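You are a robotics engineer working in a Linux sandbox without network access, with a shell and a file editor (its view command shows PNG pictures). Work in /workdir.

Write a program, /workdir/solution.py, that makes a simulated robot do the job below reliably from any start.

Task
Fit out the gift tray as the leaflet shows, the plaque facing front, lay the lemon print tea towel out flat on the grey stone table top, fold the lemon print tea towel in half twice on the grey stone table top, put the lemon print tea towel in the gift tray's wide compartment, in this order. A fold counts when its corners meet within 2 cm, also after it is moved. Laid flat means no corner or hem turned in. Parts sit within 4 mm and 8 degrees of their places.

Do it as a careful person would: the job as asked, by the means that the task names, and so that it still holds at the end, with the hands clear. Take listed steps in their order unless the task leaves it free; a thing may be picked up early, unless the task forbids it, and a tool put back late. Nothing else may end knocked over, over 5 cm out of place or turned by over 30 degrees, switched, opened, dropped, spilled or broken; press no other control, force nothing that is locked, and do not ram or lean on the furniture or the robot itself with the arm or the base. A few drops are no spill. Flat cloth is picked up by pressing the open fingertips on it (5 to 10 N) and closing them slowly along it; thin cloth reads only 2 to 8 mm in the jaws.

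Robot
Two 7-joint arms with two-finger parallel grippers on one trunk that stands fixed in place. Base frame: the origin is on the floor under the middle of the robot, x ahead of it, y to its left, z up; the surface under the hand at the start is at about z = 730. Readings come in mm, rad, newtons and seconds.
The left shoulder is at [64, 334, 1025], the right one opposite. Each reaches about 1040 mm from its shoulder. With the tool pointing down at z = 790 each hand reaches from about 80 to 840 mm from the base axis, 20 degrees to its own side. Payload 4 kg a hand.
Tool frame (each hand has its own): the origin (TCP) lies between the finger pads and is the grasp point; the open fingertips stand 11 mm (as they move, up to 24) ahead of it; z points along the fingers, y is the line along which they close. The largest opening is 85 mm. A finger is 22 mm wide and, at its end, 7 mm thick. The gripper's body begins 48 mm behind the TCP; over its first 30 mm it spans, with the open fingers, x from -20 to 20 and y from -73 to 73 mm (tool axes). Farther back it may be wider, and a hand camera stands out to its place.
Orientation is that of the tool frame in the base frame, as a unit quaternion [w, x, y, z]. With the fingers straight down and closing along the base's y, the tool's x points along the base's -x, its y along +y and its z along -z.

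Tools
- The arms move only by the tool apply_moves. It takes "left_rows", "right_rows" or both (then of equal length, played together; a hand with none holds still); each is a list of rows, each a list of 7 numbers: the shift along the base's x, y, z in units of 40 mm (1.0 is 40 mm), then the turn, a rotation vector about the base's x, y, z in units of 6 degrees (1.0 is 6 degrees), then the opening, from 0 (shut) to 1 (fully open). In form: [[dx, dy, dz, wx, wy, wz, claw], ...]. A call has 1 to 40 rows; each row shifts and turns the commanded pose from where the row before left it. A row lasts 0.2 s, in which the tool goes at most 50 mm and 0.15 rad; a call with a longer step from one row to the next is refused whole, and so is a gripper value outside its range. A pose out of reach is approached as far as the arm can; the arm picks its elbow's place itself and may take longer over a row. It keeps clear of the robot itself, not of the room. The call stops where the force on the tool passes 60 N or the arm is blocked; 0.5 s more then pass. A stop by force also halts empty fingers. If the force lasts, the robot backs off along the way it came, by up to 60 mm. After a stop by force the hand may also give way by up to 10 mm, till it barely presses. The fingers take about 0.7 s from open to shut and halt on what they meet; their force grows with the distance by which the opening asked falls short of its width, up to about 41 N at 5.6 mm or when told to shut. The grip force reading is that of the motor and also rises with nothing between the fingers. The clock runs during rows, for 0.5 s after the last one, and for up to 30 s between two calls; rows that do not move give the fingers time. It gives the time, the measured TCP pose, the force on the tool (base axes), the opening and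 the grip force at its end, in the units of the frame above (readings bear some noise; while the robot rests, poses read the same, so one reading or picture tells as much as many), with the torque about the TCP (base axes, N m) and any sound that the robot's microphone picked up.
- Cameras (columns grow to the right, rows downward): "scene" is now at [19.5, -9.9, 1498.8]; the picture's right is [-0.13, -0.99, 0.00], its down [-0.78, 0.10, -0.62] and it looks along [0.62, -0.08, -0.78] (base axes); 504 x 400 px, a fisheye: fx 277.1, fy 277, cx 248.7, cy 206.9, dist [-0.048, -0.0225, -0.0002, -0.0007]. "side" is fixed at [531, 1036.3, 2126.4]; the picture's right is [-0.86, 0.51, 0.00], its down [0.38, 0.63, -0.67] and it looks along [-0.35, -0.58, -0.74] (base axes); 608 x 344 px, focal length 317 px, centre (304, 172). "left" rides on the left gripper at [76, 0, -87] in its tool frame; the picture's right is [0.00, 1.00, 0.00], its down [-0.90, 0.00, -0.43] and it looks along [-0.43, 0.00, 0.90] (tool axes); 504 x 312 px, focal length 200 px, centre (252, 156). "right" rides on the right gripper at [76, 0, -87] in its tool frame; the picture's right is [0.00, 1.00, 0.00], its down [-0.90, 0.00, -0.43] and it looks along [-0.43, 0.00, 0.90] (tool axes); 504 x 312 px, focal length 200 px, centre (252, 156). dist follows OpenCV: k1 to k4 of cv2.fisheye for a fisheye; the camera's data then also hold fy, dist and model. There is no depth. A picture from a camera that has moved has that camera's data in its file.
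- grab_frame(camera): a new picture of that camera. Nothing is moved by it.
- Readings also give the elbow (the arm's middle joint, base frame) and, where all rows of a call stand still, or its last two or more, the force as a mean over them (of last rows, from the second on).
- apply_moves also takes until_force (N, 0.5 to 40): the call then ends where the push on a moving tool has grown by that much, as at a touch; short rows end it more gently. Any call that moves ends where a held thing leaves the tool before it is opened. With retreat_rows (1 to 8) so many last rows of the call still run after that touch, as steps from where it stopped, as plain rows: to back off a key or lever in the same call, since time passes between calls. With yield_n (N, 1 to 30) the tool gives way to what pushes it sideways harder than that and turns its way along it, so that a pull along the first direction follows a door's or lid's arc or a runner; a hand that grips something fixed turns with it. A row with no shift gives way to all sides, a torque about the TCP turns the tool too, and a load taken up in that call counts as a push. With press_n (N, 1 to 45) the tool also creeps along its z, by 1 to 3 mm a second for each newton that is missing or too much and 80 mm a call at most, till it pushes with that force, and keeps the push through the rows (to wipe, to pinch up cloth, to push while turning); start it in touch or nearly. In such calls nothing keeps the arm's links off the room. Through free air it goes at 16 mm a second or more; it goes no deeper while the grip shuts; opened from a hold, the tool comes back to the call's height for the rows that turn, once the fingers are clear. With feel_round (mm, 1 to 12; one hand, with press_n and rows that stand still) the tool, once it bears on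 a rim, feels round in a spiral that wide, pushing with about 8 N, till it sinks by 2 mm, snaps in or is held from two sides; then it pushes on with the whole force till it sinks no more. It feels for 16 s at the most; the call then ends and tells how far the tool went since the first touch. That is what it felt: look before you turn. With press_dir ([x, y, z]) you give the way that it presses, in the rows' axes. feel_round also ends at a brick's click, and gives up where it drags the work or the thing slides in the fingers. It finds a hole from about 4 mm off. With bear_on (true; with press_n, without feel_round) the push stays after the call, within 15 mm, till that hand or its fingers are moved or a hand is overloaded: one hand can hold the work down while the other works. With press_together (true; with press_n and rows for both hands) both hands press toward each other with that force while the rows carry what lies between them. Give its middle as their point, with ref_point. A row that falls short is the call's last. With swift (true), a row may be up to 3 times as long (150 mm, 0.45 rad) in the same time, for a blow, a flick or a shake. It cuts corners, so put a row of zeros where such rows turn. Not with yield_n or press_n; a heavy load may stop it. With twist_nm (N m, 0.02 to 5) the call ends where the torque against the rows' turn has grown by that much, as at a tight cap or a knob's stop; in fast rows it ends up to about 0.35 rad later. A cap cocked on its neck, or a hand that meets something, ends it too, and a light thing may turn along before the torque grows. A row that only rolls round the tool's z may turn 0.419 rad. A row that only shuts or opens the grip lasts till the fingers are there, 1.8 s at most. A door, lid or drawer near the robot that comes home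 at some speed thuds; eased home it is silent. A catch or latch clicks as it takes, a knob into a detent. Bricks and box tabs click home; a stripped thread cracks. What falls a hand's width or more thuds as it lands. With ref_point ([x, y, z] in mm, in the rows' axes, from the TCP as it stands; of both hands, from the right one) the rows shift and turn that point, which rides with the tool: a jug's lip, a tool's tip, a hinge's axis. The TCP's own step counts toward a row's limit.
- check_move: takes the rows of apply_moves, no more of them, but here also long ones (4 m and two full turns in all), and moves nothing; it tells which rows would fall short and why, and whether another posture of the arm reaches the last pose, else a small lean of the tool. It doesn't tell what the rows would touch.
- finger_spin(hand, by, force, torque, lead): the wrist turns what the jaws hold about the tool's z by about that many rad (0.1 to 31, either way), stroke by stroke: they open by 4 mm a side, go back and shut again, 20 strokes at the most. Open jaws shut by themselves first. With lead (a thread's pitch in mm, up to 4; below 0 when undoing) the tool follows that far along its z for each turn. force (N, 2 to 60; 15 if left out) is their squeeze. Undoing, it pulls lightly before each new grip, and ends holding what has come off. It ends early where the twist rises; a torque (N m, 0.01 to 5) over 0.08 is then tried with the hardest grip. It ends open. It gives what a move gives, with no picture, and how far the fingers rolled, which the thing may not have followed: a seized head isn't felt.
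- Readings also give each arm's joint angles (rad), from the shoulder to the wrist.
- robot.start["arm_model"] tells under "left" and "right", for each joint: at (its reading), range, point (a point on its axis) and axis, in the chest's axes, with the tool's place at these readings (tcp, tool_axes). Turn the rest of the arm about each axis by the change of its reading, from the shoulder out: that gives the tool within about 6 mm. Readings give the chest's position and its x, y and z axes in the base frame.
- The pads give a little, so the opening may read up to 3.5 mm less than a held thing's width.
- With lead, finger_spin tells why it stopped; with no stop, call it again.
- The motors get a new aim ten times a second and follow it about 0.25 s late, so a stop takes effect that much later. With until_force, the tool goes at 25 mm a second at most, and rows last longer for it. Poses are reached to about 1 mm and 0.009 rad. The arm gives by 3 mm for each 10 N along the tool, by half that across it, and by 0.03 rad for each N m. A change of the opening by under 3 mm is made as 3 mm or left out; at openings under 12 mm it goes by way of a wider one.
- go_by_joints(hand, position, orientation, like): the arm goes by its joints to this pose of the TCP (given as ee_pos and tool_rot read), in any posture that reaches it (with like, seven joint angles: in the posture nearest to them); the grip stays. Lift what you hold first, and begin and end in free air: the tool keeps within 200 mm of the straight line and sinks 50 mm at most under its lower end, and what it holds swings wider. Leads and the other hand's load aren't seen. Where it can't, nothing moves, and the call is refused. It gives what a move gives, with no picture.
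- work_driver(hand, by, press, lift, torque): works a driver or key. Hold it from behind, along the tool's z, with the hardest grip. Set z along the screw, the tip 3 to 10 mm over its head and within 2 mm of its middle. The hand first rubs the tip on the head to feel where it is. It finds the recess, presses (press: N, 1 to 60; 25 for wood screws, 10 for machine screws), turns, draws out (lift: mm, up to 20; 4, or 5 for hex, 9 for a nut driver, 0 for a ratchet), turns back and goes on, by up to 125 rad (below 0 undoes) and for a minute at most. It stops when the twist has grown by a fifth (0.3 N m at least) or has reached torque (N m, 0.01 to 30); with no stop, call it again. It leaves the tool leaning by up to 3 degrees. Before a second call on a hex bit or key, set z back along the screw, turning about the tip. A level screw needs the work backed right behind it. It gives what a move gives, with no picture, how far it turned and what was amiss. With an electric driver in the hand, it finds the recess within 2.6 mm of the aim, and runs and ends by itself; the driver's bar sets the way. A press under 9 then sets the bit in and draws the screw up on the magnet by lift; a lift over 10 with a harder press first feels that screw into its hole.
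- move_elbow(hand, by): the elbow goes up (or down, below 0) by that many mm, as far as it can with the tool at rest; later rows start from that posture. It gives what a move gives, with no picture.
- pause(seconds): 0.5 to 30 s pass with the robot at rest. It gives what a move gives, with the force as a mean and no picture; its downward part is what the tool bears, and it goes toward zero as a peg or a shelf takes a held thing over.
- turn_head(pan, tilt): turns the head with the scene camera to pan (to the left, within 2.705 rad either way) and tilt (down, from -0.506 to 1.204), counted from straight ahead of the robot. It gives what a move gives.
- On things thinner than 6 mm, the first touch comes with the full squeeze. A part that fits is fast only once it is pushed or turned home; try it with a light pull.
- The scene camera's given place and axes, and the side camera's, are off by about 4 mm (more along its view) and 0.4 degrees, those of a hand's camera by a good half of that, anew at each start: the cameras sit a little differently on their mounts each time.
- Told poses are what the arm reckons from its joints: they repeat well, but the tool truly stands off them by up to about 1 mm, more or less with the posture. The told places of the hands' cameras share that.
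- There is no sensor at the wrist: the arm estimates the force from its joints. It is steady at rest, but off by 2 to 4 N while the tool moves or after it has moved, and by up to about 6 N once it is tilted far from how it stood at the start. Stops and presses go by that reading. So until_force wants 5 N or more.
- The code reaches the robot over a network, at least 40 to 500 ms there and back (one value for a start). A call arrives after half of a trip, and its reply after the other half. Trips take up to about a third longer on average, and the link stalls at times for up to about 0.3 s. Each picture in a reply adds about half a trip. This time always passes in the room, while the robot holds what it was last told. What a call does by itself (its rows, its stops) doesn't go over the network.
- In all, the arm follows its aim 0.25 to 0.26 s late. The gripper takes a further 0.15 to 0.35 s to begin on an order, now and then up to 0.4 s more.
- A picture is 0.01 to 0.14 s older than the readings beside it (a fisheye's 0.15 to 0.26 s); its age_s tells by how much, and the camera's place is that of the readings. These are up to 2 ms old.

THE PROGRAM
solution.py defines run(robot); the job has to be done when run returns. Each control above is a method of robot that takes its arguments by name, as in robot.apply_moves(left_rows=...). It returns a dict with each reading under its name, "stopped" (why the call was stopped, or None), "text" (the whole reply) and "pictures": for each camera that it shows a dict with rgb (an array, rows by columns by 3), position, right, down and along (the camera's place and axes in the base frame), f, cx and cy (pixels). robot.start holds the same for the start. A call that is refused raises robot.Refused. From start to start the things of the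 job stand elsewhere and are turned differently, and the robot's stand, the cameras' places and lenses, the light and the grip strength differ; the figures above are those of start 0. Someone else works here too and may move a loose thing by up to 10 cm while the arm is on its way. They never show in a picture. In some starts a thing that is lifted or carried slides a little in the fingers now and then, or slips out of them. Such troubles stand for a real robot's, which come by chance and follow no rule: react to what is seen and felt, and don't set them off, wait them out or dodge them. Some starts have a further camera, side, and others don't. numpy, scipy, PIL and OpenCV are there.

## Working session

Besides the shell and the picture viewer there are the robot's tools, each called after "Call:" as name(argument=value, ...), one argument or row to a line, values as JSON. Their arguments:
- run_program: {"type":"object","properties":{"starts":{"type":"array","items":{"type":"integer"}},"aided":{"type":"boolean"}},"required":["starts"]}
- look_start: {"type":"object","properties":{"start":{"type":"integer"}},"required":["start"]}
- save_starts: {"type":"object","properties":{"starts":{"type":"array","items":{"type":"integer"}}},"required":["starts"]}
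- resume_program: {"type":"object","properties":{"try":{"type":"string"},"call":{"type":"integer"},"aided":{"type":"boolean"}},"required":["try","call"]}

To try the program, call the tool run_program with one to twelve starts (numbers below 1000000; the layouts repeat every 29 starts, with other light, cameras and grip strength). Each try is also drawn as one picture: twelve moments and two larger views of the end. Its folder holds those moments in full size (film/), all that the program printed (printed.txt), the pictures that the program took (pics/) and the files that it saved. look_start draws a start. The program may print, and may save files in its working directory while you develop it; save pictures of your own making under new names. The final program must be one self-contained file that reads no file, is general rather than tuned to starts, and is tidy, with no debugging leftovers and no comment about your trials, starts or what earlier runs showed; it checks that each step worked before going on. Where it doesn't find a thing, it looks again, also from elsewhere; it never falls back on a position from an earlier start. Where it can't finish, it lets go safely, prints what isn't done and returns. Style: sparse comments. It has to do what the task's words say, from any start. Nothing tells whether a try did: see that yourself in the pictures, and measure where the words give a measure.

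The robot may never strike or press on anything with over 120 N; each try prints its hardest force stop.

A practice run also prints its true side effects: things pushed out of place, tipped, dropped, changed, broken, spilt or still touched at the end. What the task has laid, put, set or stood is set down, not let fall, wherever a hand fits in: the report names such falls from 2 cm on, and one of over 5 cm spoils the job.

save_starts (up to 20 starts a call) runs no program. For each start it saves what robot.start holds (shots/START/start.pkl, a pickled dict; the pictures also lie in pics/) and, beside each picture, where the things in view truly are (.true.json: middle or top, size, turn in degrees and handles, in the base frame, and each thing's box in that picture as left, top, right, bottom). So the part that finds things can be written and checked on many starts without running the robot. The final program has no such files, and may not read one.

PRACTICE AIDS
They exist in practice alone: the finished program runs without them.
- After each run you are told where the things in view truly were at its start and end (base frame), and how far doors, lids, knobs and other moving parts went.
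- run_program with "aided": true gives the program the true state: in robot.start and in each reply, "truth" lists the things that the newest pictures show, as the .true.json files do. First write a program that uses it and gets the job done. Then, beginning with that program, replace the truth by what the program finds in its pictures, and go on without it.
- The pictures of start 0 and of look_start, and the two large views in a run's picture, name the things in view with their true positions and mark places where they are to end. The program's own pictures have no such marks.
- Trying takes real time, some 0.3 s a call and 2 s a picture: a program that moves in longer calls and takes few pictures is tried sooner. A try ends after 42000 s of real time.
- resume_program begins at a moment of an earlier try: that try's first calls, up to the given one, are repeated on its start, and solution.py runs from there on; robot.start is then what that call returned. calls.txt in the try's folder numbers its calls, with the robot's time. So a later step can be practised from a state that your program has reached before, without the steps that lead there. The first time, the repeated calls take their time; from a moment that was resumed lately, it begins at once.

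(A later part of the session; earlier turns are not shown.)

```bash
cd /workdir && cat src/d_motion.py src/e_see.py src/t_cloth.py
```

```text
class Mover(Rig):
    """Moves that mind the arms' reach and the room."""

    def __init__(self, robot):
        super().__init__(robot)
        self.arm = {h: Arm(h, robot.start) for h in HANDS}
        self.table = None
        self.solids = {}

    def clearance(self, h, p, R, opening, skip=()):
        points, radii = self.arm[h].balls(p, R, opening)
        gaps = [(distance(points) - radii).min() for name, group in self.solids.items() if name not in skip
                for distance in group]
        return min(gaps, default=100.0)

    def apart(self, poses):
        (a, ra), (b, rb) = (self.arm[h].balls(*poses[h], 50) for h in HANDS)
        return float((np.linalg.norm(a[:, None] - b[None], axis=-1) - ra[:, None] - rb[None]).min())

    def cost(self, h, p, R, opening, skip=(), rises=(0,), room=12.0):
        """Infinite for a pose out of reach or in collision; small for an easy one with room around it."""
        strain = max(self.arm[h].strain(p + rise * UP, R) for rise in rises)
        if strain >= 1:
            return np.inf
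        gap = min(self.clearance(h, p + rise * UP, R, opening, skip) for rise in rises)
        return np.inf if gap < 1 else strain ** 2 + 3 * max(0, 1 - gap / room) ** 2

    def there(self, h, p, R, mm=6.0, degrees=3.0):
        return norm(self.pos(h) - p) < mm and np.degrees(norm(rotvec(R @ self.rot(h).T))) < degrees

    def raise_elbow(self, h):
        p, R = self.pose(h)
        top = self.arm[h].elbow(p - HAND_LENGTH * R[:, 2])
        elbow = np.array(self.now[h + "_elbow"])
        if norm(top - elbow) > 60:
            self.call("move_elbow", hand=h, by=float(max(top[2] - elbow[2], 0) + 10))

    def route(self, h, p, R, height):
        p0, R0 = self.aim[h]
        a, b = (at(p0, max(p0[2], height)), R0), (at(p, max(p[2], height)), R)
        return [a] + self.arm[h].between(a, b) + [(np.asarray(p, float), R)]

    def travel(self, h, p, R, height=0.0, opening=None, step=45.0):
        """Goes to a pose by way of the given height."""
        for attempt in range(3):
            claw = self.claw[h] if opening is None else opening / JAW
            way = [(q, S, claw) for q, S in self.route(h, p, R, height)]
            way[0] = way[0][:2]
            stopped = self.move({h: way}, step=step)
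            if self.there(h, p, R):
                return self.raise_elbow(h)
            if stopped and "left the tool" in stopped:
                raise Slipped(h)
            self.aim[h] = self.pose(h)
            back = unit(at(self.arm[h].shoulder + [420, 0, 0] - self.pos(h), 0))
            self.go(h, self.pos(h) + 25 * back + [0, 0, 20 if self.pos(h)[2] < 1000 else -20])
            self.raise_elbow(h)
        raise Trouble(f"the {h} hand does not get to {np.round(p)}")

    def touch(self, h, p, force=6.0):
        """Moves toward p till something is met; tells whether it was."""
        stopped = self.go(h, p, until_force=force)
        if stopped and "left the tool" in stopped:
            raise Slipped(h)
        return bool(stopped)

    def view_pose(self, h, target, distance, yaws=None, pitch=15.0):
        """A pose whose camera has the target in the part of the picture that the fingers leave free."""
        arm, best = self.arm[h], (np.inf, None)
        base = arm.azimuth(target)
        for rank, yaw in enumerate(base + np.arange(-150, 151, 30) if yaws is None else yaws):
            for extra in (0, -15, 15, 30, 45):
                R = tool(yaw, pitch + extra)
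                p = target - distance * (R @ unit([-0.22, 0, 1])) - R @ CAMERA_AT
                cost = self.cost(h, p, R, JAW, room=35) + abs(extra) / 25
                cost += np.degrees(norm(rotvec(R @ self.aim[h][1].T))) / 250 if yaws is None else rank / 10
                best = min(best, (cost, (p, R)), key=lambda b: b[0])
        if best[1] is None:
            raise Trouble(f"no view of {np.round(target)} for the {h} hand")
        return best[1]

    def look(self, h, target, distance, yaws=None, pitch=15.0, opening=JAW):
        p, R = self.view_pose(h, np.asarray(target, float), distance, yaws, pitch)
        self.travel(h, p, R, min(p[2], 880), opening)
        return self.frame(h)

    def park(self, h):
        side = 1 if h == "left" else -1
        arm = self.arm[h]
        p = at(arm.shoulder + 430 * direction(20 * side), 1080)
        if self.table is not None:
            inside = self.table.into(p)
            p = self.table.out([inside[0], max(inside[1], -440), inside[2]])
        self.travel(h, p, tool(arm.azimuth(p)), 880)


class Sheet:
    """A level grid for pictures drawn from straight above."""

    def __init__(self, place, low, high, step):
        self.place, self.low, self.step = place, np.array(low, float), step
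        a, b = np.meshgrid(*(np.arange(low[i], high[i], step) for i in (0, 1)), indexing="ij")
        self.points = place.out(np.stack([a, b, 0 * a], -1))

    def index(self, p):
        return (self.place.into(p)[..., :2] - self.low) / self.step

    def point(self, index):
        flat = np.asarray(index, float) * self.step + self.low
        return self.place.out(np.concatenate([flat, 0 * flat[..., :1]], -1))

    def sample(self, image, p):
        index = self.index(p)
        values = ndimage.map_coordinates(np.asarray(image, np.float32), index.reshape(-1, 2).T, order=1)
        return values.reshape(index.shape[:-1])

    def glare(self, colour):
        return cv2.GaussianBlur(colour[..., 2], (0, 0), 16 / self.step)

    def draw(self, pics, height=0.0):
        """Colours at this height, each from the picture that shows the spot best, and where there are any."""
        points = self.points + height * UP
        colour, best = np.ones(points.shape, np.float32), np.zeros(points.shape[:2])
        for pic in pics:
            uv = project(pic, points).astype(np.float32)
            line = pic["position"] - points
            far = np.linalg.norm(line, axis=-1)
            worth = cv2.remap(pic["free"], uv[..., 0], uv[..., 1], cv2.INTER_NEAREST) * (line[..., 2] / far) ** 2 / far
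            seen = cv2.remap(pic["colour"], uv[..., 0], uv[..., 1], cv2.INTER_CUBIC, borderMode=cv2.BORDER_REPLICATE)
            if len(pics) > 1:
                worth /= 1 + 60 * np.maximum(self.glare(seen) - 1.08, 0)
            colour[worth > best] = seen[worth > best]
            best = np.maximum(best, worth)
        return np.maximum(colour, 0.01), best > 0


def pixels(pic):
    rows, columns = pic["rgb"].shape[:2]
    return np.stack(np.meshgrid(np.arange(columns), np.arange(rows)), -1)


def free_of(pic, points, radii):
    """The pixels that none of these spheres cover."""
    small = rays(pic, pixels(pic)[1::3, 1::3])
    small /= np.linalg.norm(small, axis=-1, keepdims=True)
    line = points - pic["position"]
    far = np.linalg.norm(line, axis=-1)
    outside = far > radii + 12
    reach = np.cos(np.arcsin(radii[outside] / far[outside]))
    free = ~(small @ (line / far[:, None])[outside].T > reach).any(-1)
    free = cv2.erode(free.astype(np.uint8), np.ones((3, 3)))
    return cv2.resize(free, pic["rgb"].shape[1::-1], interpolation=cv2.INTER_NEAREST)


def grey_of(rgb):
    """The commonest nearly grey colour among these pixels."""
    rgb = rgb[(rgb.min(-1) > 40) & (rgb.max(-1) < 250)].astype(float)
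    cast = np.log(rgb[:, [0, 2]] / rgb[:, [1]])
    middle = np.zeros(2)
    for radius in (0.22, 0.12, 0.07, 0.05):
        near = np.linalg.norm(cast - middle, axis=1) < radius
        if near.sum() < 50:
            return np.full(3, 150.0)
        middle = np.median(cast[near], 0)
    return np.median(rgb[near], 0)


def tints(colour, blur=0.0):
    """How light, how much more yellow than blue, and how much more red than green."""
    r, g, b = np.moveaxis(cv2.GaussianBlur(colour, (0, 0), blur) if blur else colour, -1, 0)
    light = (r + g + b) / 3
    return light, ((r + g) / 2 - b) / (light + 0.05), (r - g) / (r + g + 0.1)


def disc(radius):
    r = max(int(round(radius)), 1)
    return cv2.getStructuringElement(cv2.MORPH_ELLIPSE, (2 * r + 1, 2 * r + 1))


def opened(mask, radius):
    return cv2.morphologyEx(mask.astype(np.uint8), cv2.MORPH_OPEN, disc(radius)) > 0


def closed(mask, radius):
    return cv2.morphologyEx(mask.astype(np.uint8), cv2.MORPH_CLOSE, disc(radius)) > 0


def blobs(mask, least=1):
    """The connected parts of a mask, the largest first."""
    labels, _ = ndimage.label(mask)
    sizes = np.bincount(labels.ravel())[1:]
    return [labels == i + 1 for i in np.argsort(-sizes)[:12] if sizes[i] >= least]


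class Seer(Mover):
    """Adds to each picture its colours relative to the table's grey, and what the arms leave free."""

    def __init__(self, robot):
        super().__init__(robot)
        self.grey = {}

    def floor(self):
        return self.table.origin[2]

    def room(self, points):
        """How far these points of the table lie from the things on it and from its front edge."""
        gaps = [distance(points) for name, group in self.solids.items() if name != "arm" for distance in group]
        return np.min(gaps + [self.table.into(points)[..., 0]], axis=0)

    def prepared(self, camera, pic):
        pic = dict(pic)
        for key in ("position", "right", "down", "along"):
            pic[key] = np.array(pic[key], float)
        points, radii = [], []
        for h in HANDS:
            (p, R), hand = self.pose(h), hand_balls(self.width(h))
            hand = hand[(hand[:, 2] > -90) | (h != camera)]
            points.append(hand[:, :3] @ R.T + p)
            radii.append(hand[:, 3] + (2 if h == camera else 8))
            if h != camera:
                joints = [p - HAND_LENGTH * R[:, 2], self.now[h + "_elbow"], self.arm[h].shoulder]
                points += [np.linspace(a, b, 12) for a, b in zip(joints, joints[1:])]
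                radii.append(np.full(24, 58.0))
        pic["free"] = free_of(pic, np.vstack(points), np.concatenate(radii))
        spots = on_level(pic, pixels(pic)[::3, ::3], self.floor())
        bare = (box(self.table, (20, -570, -5), (600, 570, 5))(spots) < 0) & (self.room(spots + UP) > 20)
        rgb = pic["rgb"][::3, ::3][bare & (pic["free"][::3, ::3] > 0)]
        if camera not in self.grey:
            self.grey[camera] = grey_of(rgb)
        colour = rgb / self.grey[camera]
        grey = colour[np.ptp(colour, axis=1) < 0.07 * colour[:, 1], 1]
        level = np.median(grey) if len(grey) > 500 else 1.0
        pic["colour"] = (pic["rgb"] / self.grey[camera] / level).astype(np.float32)
        return pic

    def frame(self, camera):
        return self.prepared(camera, super().frame(camera))


LONG, SHORT = 450.0, 320.0
HEM = 13.0
STITCH = 3.0


def left_of(d):
    return np.cross(UP, d)


def unburnt(pic):
    """The picture with what is too bright for the camera counted as very bright."""
    colour = pic["colour"].copy()
    burnt = pic["rgb"][..., :2].min(-1) >= 249
    colour[burnt] *= np.maximum(1.35 / colour[burnt, :1], 1)
    return dict(pic, colour=colour)


def near(mask, pixels_off):
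    return cv2.distanceTransform((~mask).astype(np.uint8), cv2.DIST_L2, 5) <= pixels_off


def cloth_mask(colour, usable, step):
    """The towel and its stripe. Where glare takes the cream away, cloth is what is lighter than the table nearby."""
    light, yellow, red = tints(colour, 0.7)
    cream = opened((yellow > 0.13) & (red < 0.045) & (light > 0.3) & usable, 1)
    lemon = opened((yellow > 0.45) & (red < 0.03 + 0.08 * yellow) & usable, 1)
    bare = (usable & ~near(cream | (yellow < -0.16), 35 / step) & (light > 0.6)).astype(np.float32)
    ground = cv2.GaussianBlur(colour[..., 0] * bare, (0, 0), 25 / step) + 1e-4
    ground /= cv2.GaussianBlur(bare, (0, 0), 25 / step) + 1e-4
    bright = (colour[..., 0] > 1.13 * np.maximum(ground, 1)) & usable
    around = cv2.morphologyEx(colour[..., 0], cv2.MORPH_CLOSE, disc(9 / step))
    stripe = (yellow < 0.03) & (colour[..., 0] < 0.72 * around) & closed(cream | bright, 9 / step)
    stripe |= (yellow < -0.2) & usable & near(cream | bright, 7 / step)
    glare = bright & (near(stripe, 11 / step) | near(lemon, 24 / step))
    parts = [b for b in blobs(closed(cream | stripe | lemon | glare, 2)) if (b & lemon).sum() > 300 / step ** 2]
    if not parts:
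        raise Trouble("the towel is not in view")
    mask = opened(ndimage.binary_fill_holes(parts[0]), 2)
    return mask, stripe & mask


def outline_of(sheet, mask):
    """Evenly spaced points round a mask, with the mask to their left."""
    rim = max(cv2.findContours(mask.astype(np.uint8), cv2.RETR_EXTERNAL, cv2.CHAIN_APPROX_NONE)[0], key=len)
    line = sheet.point(ndimage.gaussian_filter1d(rim[:, 0, ::-1].astype(float), 1.5, axis=0, mode="wrap"))
    if np.cross(line, np.roll(line, -1, 0))[:, 2].sum() < 0:
        line = line[::-1]
    line = np.vstack([line, line[:1]])
    arc = np.r_[0, np.cumsum(np.linalg.norm(np.diff(line, axis=0), axis=1))]
    return np.stack([np.interp(np.arange(0, arc[-1], STITCH), arc, line[:, i]) for i in range(3)], 1)


class Nook:
    """A point of the outline with the ways onward and back from it; true for a corner of the towel itself."""

    def __init__(self, index, tip, onward, back, true):
        self.index, self.tip, self.onward, self.back, self.true = index, tip, onward, back, true
        self.inward = unit(onward + back + 0.2 * left_of(onward - back))


class Side:
    """A stretch of hem on the outline, with the cloth to its left."""

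    def __init__(self, first, last, length):
        self.first, self.last, self.length = first, last, length
        self.corners = first.true + last.true
        self.short = length < SHORT + 25 and self.corners == 2


class Cloth:
    """The towel as it shows from above: its outline, where that is a hem with its blue stripe, and its corners."""

    def __init__(self, sheet, colour, seen, allowed):
        self.sheet, self.colour, self.seen = sheet, colour, seen
        self.mask, self.stripe = cloth_mask(colour, seen & allowed, sheet.step)
        self.area = self.mask.sum() * sheet.step ** 2
        self.middle = sheet.points[self.mask].mean(0)
        self.depth = cv2.distanceTransform(self.mask.astype(np.uint8), cv2.DIST_L2, 5) * sheet.step
        self.outline = outline_of(sheet, self.mask)
        way = unit(self.shifted(4) - self.shifted(-4))
        inside = self.outline + np.arange(5, 22, 1.5)[:, None, None] * left_of(way)
        striped = sheet.sample(self.stripe, inside).max(0) > 0.4
        self.hemmed = ndimage.uniform_filter1d(striped.astype(float), 11, mode="wrap") > 0.55
        a, b = unit(self.outline - self.shifted(-13)), unit(self.shifted(13) - self.outline)
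        self.bend = np.degrees(np.arctan2(np.cross(a, b)[:, 2], (a * b).sum(1)))
        peaks = (self.bend > 52) & (self.bend == ndimage.maximum_filter1d(self.bend, 41, mode="wrap"))
        self.tips = [self.nook_at(k, True) for k in np.flatnonzero(peaks)]
        self.corners = [nook for nook in self.tips if nook.true]

    def shifted(self, count):
        return np.roll(self.outline, -count, 0)

    def nook_at(self, k, peak=False):
        n, runs = len(self.outline), (np.arange(3, 24), -np.arange(3, 24))
        ways = [unit(self.outline[(k + run[15:]) % n].mean(0) - self.outline[(k + run[:5]) % n].mean(0)) for run in runs]
        true = peak and min(self.hemmed[(k + run) % n].mean() for run in runs) > 0.7
        return Nook(k, self.outline[k], *ways, bool(true))

    def nook(self, score):
        """The tip at the point of the outline that scores highest."""
        k = int(np.argmax(score))
        tip = min(self.tips, key=lambda nook: norm(nook.tip - self.outline[k]), default=None)
        return tip if tip and norm(tip.tip - self.outline[k]) < 25 else self.nook_at(k)

    def best_tip(self, score):
        """The tip that scores highest; a corner of the towel that lies clear of other layers counts for more."""
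        def worth(nook):
            clear = self.bend[(nook.index + np.arange(-22, 23)) % len(self.bend)].min() > -40
            return score[nook.index] + nook.true * (25 + 90 * clear)
        return max(self.corners + [self.nook(score)], key=worth)

    def sides(self):
        """The hems that run from a corner to the next one, or as far as they show."""
        n, found = len(self.outline), []
        for corner in self.corners:
            for sense in (1, -1):
                ahead = (corner.index + sense * np.arange(8, int(1.05 * LONG / STITCH))) % n
                ends = ~self.hemmed[ahead] | (self.bend[ahead] < -45) | np.isin(ahead, [t.index for t in self.tips])
                if ends.any():
                    k = ahead[ends.argmax()]
                    end = self.nook(np.arange(n) == k)
                    if sense > 0 or not end.true:
                        pair = (corner, end)[::sense]
                        found.append(Side(*pair, (pair[1].index - pair[0].index) % n * STITCH))
        return [side for side in found if side.length > 220 and norm(side.last.tip - side.first.tip) > 0.8 * side.length]

    def room_for(self, nook, closing, opening, margin=2.0):
        """The point nearest to a tip at which both open fingertips stand on the cloth, or None."""
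        grid = np.stack(np.meshgrid(np.arange(-90, 91, 2.0), np.arange(-90, 91, 2.0), [0.0]), -1).reshape(-1, 3)
        feet = np.array([s * (opening / 2 + 6) * closing + t * 9 * left_of(closing) for s in (-1, 1) for t in (-1, 1)])
        depth = self.sheet.sample(self.depth, nook.tip + grid[:, None] + feet).min(1)
        far = np.where(depth > margin, np.linalg.norm(grid, axis=1), np.inf)
        return nook.tip + grid[far.argmin()] if far.min() < np.inf else None

    def box(self):
        """The least rectangle round the outline: its frame, with y the axis nearer to the base's y, and its size."""
        middle, size, angle = cv2.minAreaRect(self.outline[:, :2].astype(np.float32))
        quarters = int(round(angle / 90))
        return Place(at(middle, self.middle[2]), angle - 90 * quarters), np.roll(size, quarters)

    def blunt(self, corner):
        """How far a corner stays behind the point where its two hems would meet."""
        n = len(self.outline)
        a, b = (self.outline[(corner.index + run) % n].mean(0) for run in (np.arange(8, 24), -np.arange(8, 24)))
        normals = np.array([left_of(corner.onward), left_of(corner.back)])[:, :2]
        meet = np.linalg.lstsq(normals, [normals[0] @ a[:2], normals[1] @ b[:2]], rcond=None)[0]
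        return float((corner.tip[:2] - meet) @ corner.inward[:2])

    def lies_flat(self):
        if len(self.corners) != 4 or self.hemmed.mean() < 0.98 or self.area < 0.92 * LONG * SHORT:
            return False
        sides = sorted(norm(a.tip - b.tip) for a, b in zip(self.corners, self.corners[1:] + self.corners[:1]))
        return min(np.divide(sides, [SHORT, SHORT, LONG, LONG])) > 0.9 and max(map(self.blunt, self.corners)) < 10
```

```bash
cd /workdir && cat src/u_towel.py
```

```text
TIP = 23.0
PINCH = 46.0
SKEW = 26.0
DOWN = [0, 0, -1]
SIDE = {"left": 1, "right": -1}


def other(h):
    return HANDS[h == "left"]


def aside(tip, neighbour):
    """The lean that takes a hand away from the other one where they work close together."""
    line = at(neighbour - tip, 0)
    return np.cross(unit(line), UP) * np.radians(np.clip((230 - norm(line)) / 6, 0, 20))


def farthest(way):
    return lambda cloth: cloth.nook(cloth.outline @ way)


class Hold:
    """A way to pinch the towel at a tip: the inner finger stays, the outer one draws the tip toward it."""

    def __init__(self, nook, way, cost, pose, yaw, point, opening):
        self.nook, self.cost, self.pose, self.yaw, self.opening = nook, cost, pose, yaw, opening
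        closing = direction(yaw + 90)
        self.slide = opening / 2 * np.clip(2 * closing @ nook.inward, -1, 1)
        self.grasp = point + self.slide * closing
        self.inset = (self.grasp - nook.tip) @ way
        self.quarter = -90 if closing @ nook.inward > 0 else 90


class Clother(Seer):
    """Pinches, carries and lays down cloth."""

    bed = None
    opening, smooth, unslide = PINCH, 4, 1

    def choose_bed(self):
        """The strip of table where the spread towel has most room, also to be drawn along, and both hands reach it."""
        a, b = np.meshgrid(np.arange(-260, 261, 10.0), np.linspace(-LONG / 2, LONG / 2, 13), indexing="ij")
        best = (-np.inf,)
        for yaw in self.table.yaw + np.arange(-24, 25, 4):
            for v in np.arange(-120, 121, 8.0):
                place = Place(self.table.out([240, v, 0]), yaw)
                room = self.room(place.out(np.stack([a, b, 0 * a + 2], -1))).min(1)
                worst = ndimage.minimum_filter1d(room, int(SHORT / 10) + 3, mode="constant", cval=-99)
                k = int(np.argmax(np.minimum(worst, 25) - abs(a[:, 0]) / 40))
                free = ndimage.label(room > min(worst[k], 8) - 4)[0]
                first, last = np.clip(a[free == free[k], 0][[0, -1]], -240, 215)
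                far = place.out([last, LONG / 2, 0]) - self.arm["left"].shoulder
                score = min(worst[k], 22) + (last - first) / 7 - abs(yaw - self.table.yaw) / 10 - abs(v) / 100
                score -= max(norm(far[:2]) - 780, 0) ** 2 / 3000
                best = max(best, (score, Place(place.out([(first + last) / 2, 0, 0]), yaw), (last - first) / 2), key=lambda o: o[0])
        self.bed, self.run_out = best[1:]

    def wait(self, h):
        """Holds a hand up beside the bed, over the table."""
        spot = self.table.out([300, 330 if h == "left" else -300, 300])
        self.travel(h, *self.holding(h, spot, self.arm[h].azimuth(spot)), self.floor() + 200, JAW)

    def cloth_seen(self, h, target, distance, yaws, whole=True):
        """Looks at the towel from above; from further places too if the whole is wanted and some is not clear."""
        sheet = Sheet(self.table, (-40, -440), (620, 440), 1.5)
        allowed = (self.room(sheet.points + 2 * UP) > 0) | (self.table.into(sheet.points)[..., 0] < 1)
        pics, cloth = [], None
        for attempt in range(4):
            pics.append(unburnt(self.look(h, target, distance, yaws)))
            try:
                cloth = Cloth(sheet, *sheet.draw(pics, 3), allowed)
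            except Trouble:
                target = self.bed.out([0, 220 * (-1) ** attempt, 0])
                continue
            rim = near(cloth.mask, 4) & (cloth.depth < 6)
            hidden = rim & (~cloth.seen | (sheet.glare(cloth.colour) > 1.17) & (attempt == 0))
            if hidden.sum() < 25 or not whole:
                break
            target = self.table.into(sheet.points[blobs(hidden)[0]].mean(0))
            target = self.table.out(np.clip(target, [130, -220, 0], [450, 160, 0]))
        if cloth is None:
            raise Trouble("the towel is not found")
        return cloth

    def survey(self, target=None, distance=440.0):
        self.wait("left")
        return self.cloth_seen("right", self.bed.origin if target is None else target, distance, self.bed.yaw + np.array([0, -15, 15]))

    def holding(self, h, tip, yaw, lean=(0, 0, 0), level=False):
        """The pose with the fingertips at a point; level keeps both tips equally high."""
        R = joined(yaw, lean)
        p, R = self.arm[h].eased(tip, R, TIP, R[:, 1] if level else None, 50 if level else 76)
        if not level and tip[2] < self.floor() + 12:
            even = self.holding(h, tip, yaw, R[:, 1] * (R[:, 1] @ lean), True)
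            if self.arm[h].strain(*even) < 0.8 and even[1][2, 0] > -0.5:
                return even
        low = p[2] + TIP * R[2, 2] - 11 * abs(R[2, 0]) - 7 * abs(R[2, 1]) - self.floor()
        return p + max(0, -low) * UP, R

    def tip(self, h):
        p, R = self.aim[h]
        return p + TIP * R[:, 2]

    def yaw(self, h):
        return split(self.aim[h][1])[0]

    def pinch_cost(self, h, tip, yaw, opening=PINCH, lean=(0, 0, 0)):
        p, R = self.holding(h, at(tip, self.floor()), yaw, lean, True)
        if R[2, 0] < -0.5:
            return np.inf, (p, R)
        return self.cost(h, p, R, opening, room=15) + 3 * (1 + R[2, 2]), (p, R)

    def pinch(self, h, pose, opening=PINCH, slide=0.0, force=7.0):
        """Pinches the cloth under this pose, sliding along the jaws' line; gives the thickness between the jaws."""
        p, R = pose
        self.travel(h, p + 28 * UP, R, self.floor() + 130, opening)
        self.touch(h, p - 14 * UP)
        p, shift = at(p, self.aim[h][0][2]), -slide * R[:, 1]
        rows = [(p + min(1.3 * t, 1) * shift, R, (1 - t) * opening / JAW) for t in np.linspace(0, 1, 6)]
        self.play({h: rows + rows[-1:] * 2}, press_n=force, press_dir=DOWN)
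        return self.width(h)

    def let_go(self, hands, opening=PINCH, slides=None):
        """Opens at the table and lifts clear; with slides, it strokes the pinched ridges out as it opens."""
        even = [h for h in hands if slides and self.smooth and abs(self.aim[h][1][2, 1]) < 0.05]
        if even:
            rows = {h: [(self.aim[h][0] + slid * self.unslide * slides[h] * self.aim[h][1][:, 1], self.aim[h][1], t * opening / JAW)
                        for t, slid in zip((0, 0, 0, 0.33, 0.67, 1, 1, 1), (0, 0, 0, 0, 0.2, 0.5, 0.8, 1))] for h in even}
            self.play(rows, press_n=self.smooth, press_dir=DOWN)
        if len(even) < len(hands):
            self.grip([h for h in hands if h not in even], opening, rows=2)
        self.move({h: [(self.aim[h][0] + rise * UP, None) for rise in (15, 90)] for h in hands}, step=25)

    def posed(self, ways):
        if len(ways) == 1:
            return {h: [self.holding(h, *stop) for stop in way] for h, way in ways.items()}
        return {h: [self.holding(h, tip, yaw, aside(tip, far)) for (tip, yaw), (far, _) in zip(ways[h], ways[other(h)])]
                for h in HANDS}

    def carry(self, ways, step=30.0, **options):
        """Moves fingertips that hold cloth through lists of (point, yaw)."""
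        stopped = self.move(self.posed(ways), step=step, **options)
        if stopped and "left the tool" in stopped or min(self.width(h) for h in ways) < 0.4:
            raise Slipped("the towel slips out of the fingers")
        if stopped and not options:
            raise Trouble("the arms do not get through with the towel: " + stopped)
        return stopped

    def way_cost(self, ways):
        poses = self.posed(ways)
        cost = max(self.cost(h, p, R, 10, room=15) + 1 + R[2, 2] for h in ways for p, R in poses[h])
        if len(ways) > 1 and cost < np.inf:
            gap = min(self.apart(dict(zip(ways, pair))) for pair in zip(*poses.values()))
            cost += np.inf if gap < 25 else max(0, 1 - gap / 60)
        return cost

    def swing(self, h, p, yaw, q, wanted):
        """The turn from one yaw at p toward another at q that the wrist can make."""
        here, there = self.arm[h].azimuth(p), self.arm[h].azimuth(q)
        return np.clip(wrap(wanted - there), -140, 140) - wrap(yaw - here) + there - here

    def drape(self, start, end, hang):
        """(ahead, height) for fingertips that draw what hangs under them over the table till it lies."""
        drag = end - start - hang
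        if drag < 0:
            return [(start + 5, hang + 22), (start + 55, hang - 22), (end, 60 - drag)]
        return [(start + 5, hang + 22), (start + 0.8 * drag + 8, hang - 22), (end - 0.5 * hang, 0.48 * hang),
                (end - 40, 32), (end - 12, 14), (end, 5)]

    def put_down(self):
        """Sets down on the bed whatever cloth a hand still holds."""
        for h in HANDS:
            self.aim[h] = self.pose(h)
        holding = [h for h in HANDS if 0.4 < self.width(h) < 20]
        for h in HANDS:
            if h not in holding:
                self.wait(h)
        if holding:
            span = min(norm(self.tip("left") - self.tip("right")), 300) if len(holding) > 1 else 160
            spots = {h: self.bed.out([-30, SIDE[h] * span / 2, 30]) for h in holding}
            self.move(self.posed({h: [(at(spot, z), self.arm[h].azimuth(spot)) for z in (max(self.tip(h)[2], spot[2] + 150), spot[2])]
                                  for h, spot in spots.items()}), step=30)
            self.let_go(holding)


class Spreader(Clother):
    """Spreads the towel."""

    def holds(self, h, cloth, nook, way, opening=None, margin=2.0):
        """The ways for a hand to pinch at a tip, the best first; the jaws close between this hem's way and the diagonal."""
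        opening, found = opening or self.opening, []
        inward = np.sign(np.cross(way, nook.inward)[2])
        for off in (0, -13, 13, -26, 26, 45, 64, -45, -64, 90):
            closing = heading(way) + inward * (SKEW + off)
            point = cloth.room_for(nook, direction(closing), opening, margin)
            for yaw in (closing + 90, closing - 90) if point is not None else ():
                cost, pose = self.pinch_cost(h, point, yaw, opening)
                hold = Hold(nook, way, cost + abs(off) / 30 + norm(point - nook.tip) / 40, pose, yaw, point, opening)
                first = wrap(yaw - self.arm[h].azimuth(point))
                hold.cost += (first / 140) ** 4 + 1.5 * (hold.quarter * SIDE[h] < 0)
                found.append(hold)
        return sorted((hold for hold in found if hold.cost < np.inf), key=lambda hold: hold.cost)

    def take(self, h, hold, force=7.0):
        """Pinches; where the jaws hold too little it lets go again. Tells whether they hold."""
        if self.pinch(h, hold.pose, hold.opening, hold.slide, force) >= 1.5:
            return True
        self.let_go([h], hold.opening)
        return False

    def take_seen(self, h, target, choose, distance=320.0, yaws=None):
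        """Looks, chooses a tip and pinches it, while the other hand may hold the towel."""
        misses = 0
        for attempt in range(4):
            self.solids["arm"] = [spheres(*self.arm[other(h)].balls(*self.pose(other(h)), 10))]
            try:
                cloth = self.cloth_seen(h, target, distance, yaws, whole=False)
                nook = choose(cloth)
                hem = max((nook.onward, nook.back), key=lambda way: way @ (self.tip(other(h)) - nook.tip))
                holds = self.holds(h, cloth, nook, hem, self.opening + 7 * misses, 2 + 3 * misses)
            finally:
                del self.solids["arm"]
            if cloth.sheet.sample(ndimage.binary_erosion(cloth.seen, iterations=8), nook.tip) > 0.5:
                if not holds:
                    break
                if self.take(h, holds[0], 7 + 3 * (misses > 0)):
                    return holds[0]
                misses += 1
            target, distance, yaws = nook.tip + 30 * nook.inward, 320.0, None
        raise Trouble("no hold on a corner of the towel")

    def first_hold(self, cloth):
        """A corner if one shows, else a point of the outline far from the middle of the heap."""
        far = np.linalg.norm(cloth.outline - cloth.middle, axis=1)
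        nooks = cloth.tips + [cloth.nook_at(k) for k in np.flatnonzero(abs(cloth.bend) < 25)[::12]]
        worths = [far[nook.index] / 60 + 2 * cloth.hemmed[nook.index] + 4 * nook.true for nook in nooks]
        found = [(hold.cost - worths[k], hold) for k in np.argsort(worths)[::-1][:6] for way in (nooks[k].onward, nooks[k].back)
                 for hold in self.holds("right", cloth, nooks[k], way, *(() if nooks[k].true else (56, 5)))[:1]]
        if not found:
            raise Trouble("no hold on the towel")
        return min(found, key=lambda o: o[0])[1]

    def trail(self, hold, height):
        """Hangs the towel from the right hand and draws it to the right; gives the way to its lowest point."""
        a, b = self.bed.out([-60, 195, 0]), self.bed.out([50, -205, 0])
        p, yaw = self.tip("right"), hold.yaw
        swing = self.swing("right", p, yaw, b, heading(a - b) + hold.quarter)
        way = [(p, 260, 0), *[(a, 570, 0.5)] * 5, (a, 520, 0.5), (a + 0.3 * (b - a), 450, 0.6), (b, height, 1)]
        self.carry({"right": [(at(q, self.floor() + z), yaw + t * swing) for q, z, t in way]}, 36)
        return unit(a - b)

    def abreast(self, sense, span, path, holds):
        """The ways of both hands along a path over the bed, away from the robot (sense 1) or toward it."""
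        ways = {}
        for h, hold in holds.items():
            points = [self.bed.out([sense * ahead, SIDE[h] * span / 2, height]) for ahead, height in path]
            wanted = self.bed.yaw - SIDE[h] * (90 + sense * SKEW) + hold.quarter
            middle = self.arm[h].azimuth(self.bed.out([0, SIDE[h] * span / 2, 0]))
            turned = [middle + wrap(wanted - middle) - self.arm[h].azimuth(p) for p in points]
            ways[h] = [(p, self.arm[h].azimuth(p) + np.clip(t, -135, 135)) for p, t in zip(points, turned)]
        return ways

    def rising(self, starts, tops):
        """The ways from the pinches up to the hang; the hands never come farther apart than at either end."""
        ways = {}
        for h in HANDS:
            (p, yaw), (q, wanted) = starts[h], tops[h][0]
            swing = self.swing(h, p, yaw, q, wanted)
            ways[h] = [(at(p + t * (q - p), p[2] + rise * (q[2] - p[2])), yaw + t * swing)
                       for t, rise in ((0, 0.15), (0.3, 0.5), (0.65, 0.75), (0.92, 0.87), (0.98, 0.94), (1, 1))]
        return ways

    def lay(self, holds, length, hang, sense, end):
        """Lifts the towel by both holds, draws it taut between them and lays it down."""
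        whole = length - sum(hold.inset for hold in holds.values())
        span, top = min(norm(at(self.tip("left") - self.tip("right"), 0)), whole), [(10 - self.run_out, hang + 50)]
        self.carry(self.rising({h: (self.tip(h), self.yaw(h)) for h in HANDS}, self.abreast(sense, span, top, holds)))
        if self.carry(self.abreast(sense, whole + 4, top * 3, holds), 10, until_force=7):
            span = norm(self.tip("left") - self.tip("right")) - 5
        else:
            span = whole + 2
        self.carry(self.abreast(sense, span, self.drape(top[0][0], end, hang), holds))

    def open_up(self, cloth):
        """From a heap. The lowest point of the hanging towel is a corner, and hung from that, the opposite one is.
        Laid down by those two, the towel shows the others."""
        hold = self.first_hold(cloth)
        if not self.take("right", hold):
            return
        if not hold.nook.true:
            way = self.trail(hold, 170)
            self.carry({"right": [(at(self.tip("right"), self.floor() + 45), self.yaw("right"))]})
            self.let_go(["right"], 60)
            hold = self.take_seen("right", self.bed.out([-10, 30, 0]), farthest(way))
        way = self.trail(hold, 220)
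        holds = {"left": self.take_seen("left", self.bed.out([-35, 90, 0]), farthest(way)), "right": hold}
        for hold in holds.values():
            hold.inset = (hold.grasp - hold.nook.tip) @ hold.nook.inward
        self.lay(holds, np.hypot(LONG, SHORT), 255, -1, self.run_out - 50)
        inset, holds["left"].inset = holds["left"].inset, 0.8 * holds["left"].inset
        holds["right"] = self.next_corner(-0.5)
        if norm(holds["right"].nook.tip - self.tip("left")) + inset < (LONG + SHORT) / 2 - 15:
            self.lay(holds, SHORT, LONG - 25, -1, self.run_out - 40)
            holds["right"] = self.next_corner(0.6)
        self.shake_out(holds, 1)

    def next_corner(self, leftward):
        self.let_go(["right"], 60)
        choose = lambda cloth: cloth.best_tip(self.bed.into(cloth.outline) @ [1, leftward, 0])
        return self.take_seen("right", self.bed.out([30, 0, 0]), choose, 420, self.bed.yaw + np.array([0, 15, 30, 60]))

    def shake_out(self, holds, sense):
        self.lay(holds, LONG, SHORT - 25, sense, max(self.run_out - 70 - 12 * sense, SHORT / 2 - 35))
        self.let_go(HANDS, self.opening, {h: hold.slide for h, hold in holds.items()})

    def plans(self, cloth):
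        """The ways to hang the towel from a long hem and lay it down anew, the best first."""
        found = []
        for side in cloth.sides():
            line = unit(side.last.tip - side.first.tip) @ self.bed.R[:, 1]
            if abs(line) < 0.6 or side.length < SHORT + 40:
                continue
            sense = int(np.sign(line))
            ends = [(side.last, side.last.back), (side.first, side.first.onward)][::sense]
            options = [self.holds(h, cloth, *end) for h, end in zip(HANDS, ends)]
            if all(options):
                holds = {h: option[0] for h, option in zip(HANDS, options)}
                cost = sum(hold.cost for hold in holds.values()) / 4 - 6 * side.corners - min(side.length, LONG) / 30
                cost += sum(max(cloth.blunt(nook), 3) for nook, _ in ends if nook.true) / 3
                if self.apart({h: holds[h].pose for h in HANDS}) > 30:
                    found.append((cost, holds, sense))
        return sorted(found, key=lambda plan: plan[0])

    def lay_anew(self, holds, sense):
        if not self.take("right", holds["right"]):
            return
        if not self.take("left", holds["left"]):
            nook = holds["left"].nook
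            nearest = lambda cloth: cloth.nook(-cloth.outline @ nook.inward - np.linalg.norm(cloth.outline - nook.tip, axis=1) / 2)
            holds["left"] = self.take_seen("left", nook.tip + 50 * nook.inward, nearest)
        self.shake_out(holds, sense)

    def spread(self, tries=12):
        for attempt in range(tries):
            cloth = self.survey()
            if cloth.lies_flat():
                return cloth
            try:
                plans = self.plans(cloth)
                if plans:
                    self.lay_anew(*plans[0][1:])
                else:
                    self.open_up(cloth)
            except Trouble:
                self.put_down()
        raise Trouble("the towel does not come to lie flat")
```

```bash
cd /workdir && cat src/v_fold.py exp_head.py x1.py sim/b2.py
```

```text
class Folder(Spreader):
    """Folds the spread towel: lifted along its middle line, the halves hang evenly and are laid down together."""

    def best_pinch(self, h, point, closing, opening):
        options = [(*self.pinch_cost(h, point, yaw, opening), yaw) for yaw in heading(closing) + np.array([90, -90])]
        cost, pose, yaw = min(options, key=lambda o: o[0] + (wrap(o[2] - self.arm[h].azimuth(point)) / 140) ** 4)
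        if cost == np.inf:
            raise Trouble(f"the {h} hand does not reach the towel")
        return pose

    def fold_ways(self, tips, yaws, top, lay, hang):
        """From the pinches at both ends of the fold up to the hang over top, and down till the fold lies along the y axis of lay."""
        line, middle = tips["left"] - tips["right"], (tips["left"] + tips["right"]) / 2
        first, last = (wrap(2 * (place.yaw - self.bed.yaw)) / 2 + wrap(self.bed.yaw + 90 - heading(line)) for place in (top, lay))
        run = norm(lay.origin - top.origin)
        stops = [(middle + t * (top.origin - middle), rise * (hang + 55), t * first)
                 for t, rise in [(0, 0.85), (0.1, 1), (0.3, 1), (0.5, 1), (0.7, 1), (0.85, 1), (0.95, 1), (0.99, 1)] + [(1, 1)] * 8]
        stops += [(top.origin + ahead / run * (lay.origin - top.origin), height, first + ahead / run * (last - first))
                  for ahead, height in self.drape(0, run, hang)]
        return {h: [(at(centre + SIDE[h] * turn(UP, swing) @ line / 2, self.floor() + height), yaws[h] + swing)
                    for centre, height, swing in stops] for h in HANDS}

    def fold_plan(self, tips, lays, hang, opening):
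        best, ridge = (np.inf,), heading(tips["left"] - tips["right"])
        for pair in ((180, 0), (0, 180), (180, 180), (0, 0)):
            yaws = dict(zip(HANDS, ridge + np.array(pair)))
            pinches = {h: self.pinch_cost(h, tips[h], yaws[h], opening, aside(tips[h], tips[other(h)])) for h in HANDS}
            for rank, (top, lay) in enumerate(lays):
                cost = sum(cost for cost, _ in pinches.values()) + rank / 2
                if cost < best[0]:
                    ways = self.fold_ways(tips, yaws, top, lay, hang - opening / 2)
                    best = min(best, (cost + self.way_cost(ways), pinches, ways, lay), key=lambda plan: plan[0])
        if best[0] == np.inf:
            raise Trouble("the hands do not reach the fold")
        return best

    def fold(self, tips, lays, hang, opening, least, force):
        """Folds along the line between two points; gives the frame of the new fold, or None if a pinch misses."""
        _, pinches, ways, lay = self.fold_plan(tips, lays, hang, opening)
        for h in HANDS[::-1]:
            if self.pinch(h, pinches[h][1], opening, force=force) < least:
                self.let_go([o for o in HANDS if self.width(o) < 20], opening, dict.fromkeys(HANDS, 0))
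                return None
        self.carry(ways, 24)
        self.let_go(HANDS, 26)
        return lay

    def first_lays(self):
        top = Place(self.bed.out([self.run_out - 10, 0, 0]), self.bed.yaw)
        return [(top, Place(self.bed.out([40 - self.run_out + 210 * np.sin(np.radians(a)), a, 0]), self.bed.yaw + 180 - a))
                for a in (28, 22, 15)]

    def second_lays(self):
        return [tuple(Place(self.bed.out([sense * u, v, 0]), self.bed.yaw + 90 - 90 * sense) for u in (15 - self.run_out, 120))
                for v in (110, 60) for sense in (-1, 1)]

    def first_fold(self, cloth, opening=50.0):
        """Lengthwise; the strip is laid down at a slant, so that both hands reach its middle."""
        corners = sorted((nook.tip for nook in cloth.corners), key=lambda tip: -self.bed.into(tip)[1])
        ends, middle = [np.mean(corners[:2], 0), np.mean(corners[2:], 0)], np.mean(corners, 0)
        tips = {h: end + 15 * unit(middle - end) for h, end in zip(HANDS, ends)}
        return self.fold(tips, self.first_lays(), SHORT / 2, opening, 1.5, 7)

    def second_fold(self, cloth, opening=60.0, force=9.0):
        frame, size = cloth.box()
        across = frame.R[:, np.argmin(size)]
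        across = across * np.sign(across @ (self.bed.R @ [-1, 1, 0]))
        tips = {h: frame.origin + SIDE[h] * (size.min() / 2 - 16) * across for h in HANDS}
        return self.fold(tips, self.second_lays(), LONG / 2, opening, 1.5, force)

    def put_in_tray(self, cloth, lay, opening=56.0, force=9.0):
        """Pinches the pack at its last fold and drapes it along the wide compartment."""
        frame, size = cloth.box()
        ahead = frame.R[:, 0] * np.sign(frame.R[:, 0] @ lay.R[:, 0])
        line = cloth.outline - frame.origin
        edge = (line @ ahead)[abs(line @ frame.R[:, 1]) < 14].max()
        point = frame.origin + (edge - opening / 2 - 10) * ahead
        pose = self.best_pinch("right", point, ahead, opening)
        slide = -opening / 2 * np.sign(direction(split(pose[1])[0] + 90) @ ahead)
        if self.pinch("right", pose, opening, slide, force) < 1.5:
            self.let_go(["right"], opening, {"right": slide})
            return False
        p, yaw = self.tip("right"), self.yaw("right")
        hang, options = size[0] / 2 + (p - frame.origin) @ ahead, []
        for sense in (1, -1):
            lay = Place(self.tray.out([-45, 0, 6]), self.tray.yaw + 90 * sense)
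            end = hang - LONG / 4 + 2
            start = -LONG / 4 - 14
            top = lay.out([start, 0, hang + 70])
            swing = self.swing("right", p, yaw, top, yaw + lay.yaw - heading(ahead))
            off = abs(wrap(swing - lay.yaw + heading(ahead)))
            way = [(p - 0.3 * hang * ahead + 0.6 * hang * UP, yaw), (p - 0.6 * hang * ahead + (hang + 90) * UP, yaw)]
            way += [(at(way[1][0] + t * (top - way[1][0]), way[1][0][2]), yaw + t * swing) for t in (0.33, 0.67, 1)]
            way += [(top, yaw + swing)] * 8 + [(lay.out([a, 0, z]), yaw + swing) for a, z in self.drape(start, end, hang)]
            options.append((self.way_cost({"right": way}) + off / 5, way))
        self.carry({"right": min(options, key=lambda o: o[0])[1]}, 24)
        self.let_go(["right"], opening, {"right": slide})
        return True
import time,pickle
LOG=[]
_call=Rig.call
OUT=open('out.txt','w')
def P(*a): print(*a,file=OUT,flush=True)
def call(self,name,**a):
    t=time.time(); r=_call(self,name,**a)
    LOG.append((name,a,{k:v for k,v in r.items() if k!='pictures'},time.time()-t))
    if name=='grab_frame': pickle.dump(LOG,open('log.pkl','wb'))
    odd=[l[:170] for l in r['text'].split('\n') if 'short' in l or ('stopped' in l and 'as was asked' not in l)]
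    if odd and name!='check_move': P('  !',len(LOG),odd)
    return r
Rig.call=call
def thing(g,n):
    for t in g.now['truth']:
        if n in t['name']: return t
def tw(g): return thing(g,'towel')
def cor(g): return np.array(tw(g)['own_corners'])
T0=time.time()
def say(g,m):
    P('%s c=%d t=%.0f r=%.0f'%(m,len(LOG),g.now['time'],time.time()-T0),(g.table.into(cor(g))).round().astype(int).tolist(),tw(g)['lies_open'],g.width('left'),g.width('right'))
def show_cloth(c,extra=()):
    im=np.clip(c.colour*150,0,255).astype(np.uint8)[...,::-1].copy(); im[~c.seen]//=3
    ix=lambda p:tuple(int(v) for v in np.round(c.sheet.index(p)[::-1]))
    for p,h in zip(c.outline,c.hemmed):
        if not h: cv2.circle(im,ix(p),1,(255,0,255),-1)
    for n in c.tips: cv2.circle(im,ix(n.tip),7,(0,0,255) if n.true else (255,255,255),2)
    for p in extra: cv2.drawMarker(im,ix(np.array(p)),(0,0,0),cv2.MARKER_TILTED_CROSS,9,1)
    return im
def calls():
    return len(LOG)
class Dev(Folder):
    n=0; im=None
    def save(s):
        cv2.imwrite('cloth_%02d.png'%s.n,s.im[::-1,::-1])
    def cloth_seen(s,*a,**k):
        c=super().cloth_seen(*a,**k); s.n+=1; s.last=c; s.im=show_cloth(c,cor(s)); s.save()
        q=c.corners; say(s,'S%d%s a=%.2f n=%d'%(s.n,a[0][0],c.area/LONG/SHORT,len(q))+(' %s %s hem=%.2f'%([round(norm(a.tip-b.tip)) for a,b in zip(q,q[1:]+q[:1])],[round(c.blunt(k)) for k in q],c.hemmed.mean()) if len(q)==4 else ''))
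        return c
    def pinch(s,h,pose,*a,**k):
        if s.im is not None:
            tip=pose[0]+TIP*pose[1][:,2]; ix=lambda p:tuple(int(v) for v in np.round(s.last.sheet.index(p)[::-1]))
            o=(a[0] if a else PINCH)/2+3
            for e in (o,-o): cv2.line(s.im,ix(tip+e*pose[1][:,1]-11*unit(at(pose[1][:,0],0))),ix(tip+e*pose[1][:,1]+11*unit(at(pose[1][:,0],0))),(255,0,0) if h=='left' else (0,0,0),3)
            s.save()
        w=super().pinch(h,pose,*a,**k); P('   pinch',h,w,'lean %.0f'%np.degrees(norm(split(pose[1])[1])),'z %.0f'%(s.pos(h)[2]+TIP*s.rot(h)[2,2]),'c=%d'%calls()); return w
    def carry(s,ways,*a,**k):
        r=None
        try: r=super().carry(ways,*a,**k); return r
        except Trouble as e: P('   carry failed',e); raise
        finally: P('   carried',[s.width(h) for h in ways],'span %.0f'%norm(s.tip('left')-s.tip('right')) if len(ways)>1 else '','taut' if r else '')
    def shake_out(s,holds,sense):
        P('   shake',{1:'away',-1:'toward'}[sense],[int(holds[h].nook.true) for h in HANDS]); super().shake_out(holds,sense)
    def put_down(s):
        import traceback; P('   put_down',traceback.format_exc().split('\n')[-2][11:]); super().put_down()
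def truth_solids(g):
    for n,k,top in (('wooden gift tray','tray',36),('cup board','board',20 if 'LEAF' in globals() else 55),('gift tray leaflet','leaflet',265)):
        o=thing(g,n)
        if k=='board' and o is None: continue
        if o is None and 'LEAF' in globals(): o=LEAF.get(getattr(g.robot,'s',-1))
        if o is None: g.solids.setdefault(k,[box(g.table,(500,-590,0),(780,-60,265))]); continue
        sz=np.array(o['size']); pl=Place(at(o['centre'],730),o['yaw'])
        if k=='tray': g.tray=pl
        g.solids[k]=[box(pl,(-sz[0]/2,-sz[1]/2,-50),(sz[0]/2,sz[1]/2,top))]
def setup(robot,cls=Dev):
    g=cls(robot); g.reply=robot.start
    T=thing(g,'table'); yaw=T['yaw']-90
    g.table=Place(at(T['top'],730)-390*direction(yaw),yaw)
    g.solids['room']=[box(g.table,(-2000,-1500,-800),(2000,-590,2000))]
    g.key=abs(int(T['top'][1])); truth_solids(g)
    return g
def guarded(f):
    def run(robot):
        try: f(robot)
        except Exception:
            import traceback; P(traceback.format_exc()[-350:])
        pickle.dump(LOG,open('log.pkl','wb'))
    return run
def gaps(g):
    c=cor(g)[:,:2]; return [round(norm(c[i]-c[j])) for i,j in ((0,3),(1,2),(0,1),(2,3),(0,2),(1,3))]
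@guarded
def run(robot):
    g=setup(robot)
    g.unslide=g.key%2; g.opening=(46,52)[g.key//2%2]
    g.frame('scene'); truth_solids(g); g.choose_beds(); P('key',g.key,'unslide',g.unslide,g.opening,'beds',[(g.table.into(b.origin)[:2].round().tolist(),round(b.yaw-g.table.yaw)) for b in (g.wide,g.deep)])
    cloth=g.spread(7)
    P('FLAT')
    frame,size=cloth.box()
    for k in range(2):
        if g.fold(frame,size,1,50): break
    P('FOLD1',gaps(g))
    cloth=g.survey(); frame,size=cloth.box(); P('   size',size.round(),gaps(g))
    op=(50,64,78)[g.key%3]
    single=g.key//3%3>0 or not g.fold_plans(frame,size,0,op)
    g.fold(frame,size,0,op,single); P('FOLD2',op,single,gaps(g))
    cloth=g.survey(distance=300); P('   size',cloth.box()[1].round(),gaps(g))
from h import *
for s in sorted(LEAF):
    b,g=make(s); out=[]
    try:
        tips={h:g.bed.out([0,SIDE[h]*210,0]) for h in HANDS}; c,p,w,lay=g.fold_plan(tips,g.first_lays(),160,50); out+=[round(c,1),round(wrap(lay.yaw-g.bed.yaw-180))]
        tips={h:lay.out([-55+SIDE[h]*64,0,0]) for h in HANDS}; c,p,w,lay=g.fold_plan(tips,g.second_lays(),225,60); out+=[round(c,1)]+[round(np.degrees(norm(split(p[h][1][1])[1]))) for h in HANDS]
    except Trouble: out.append('X')
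    print(s,*out,end=' | ')
```

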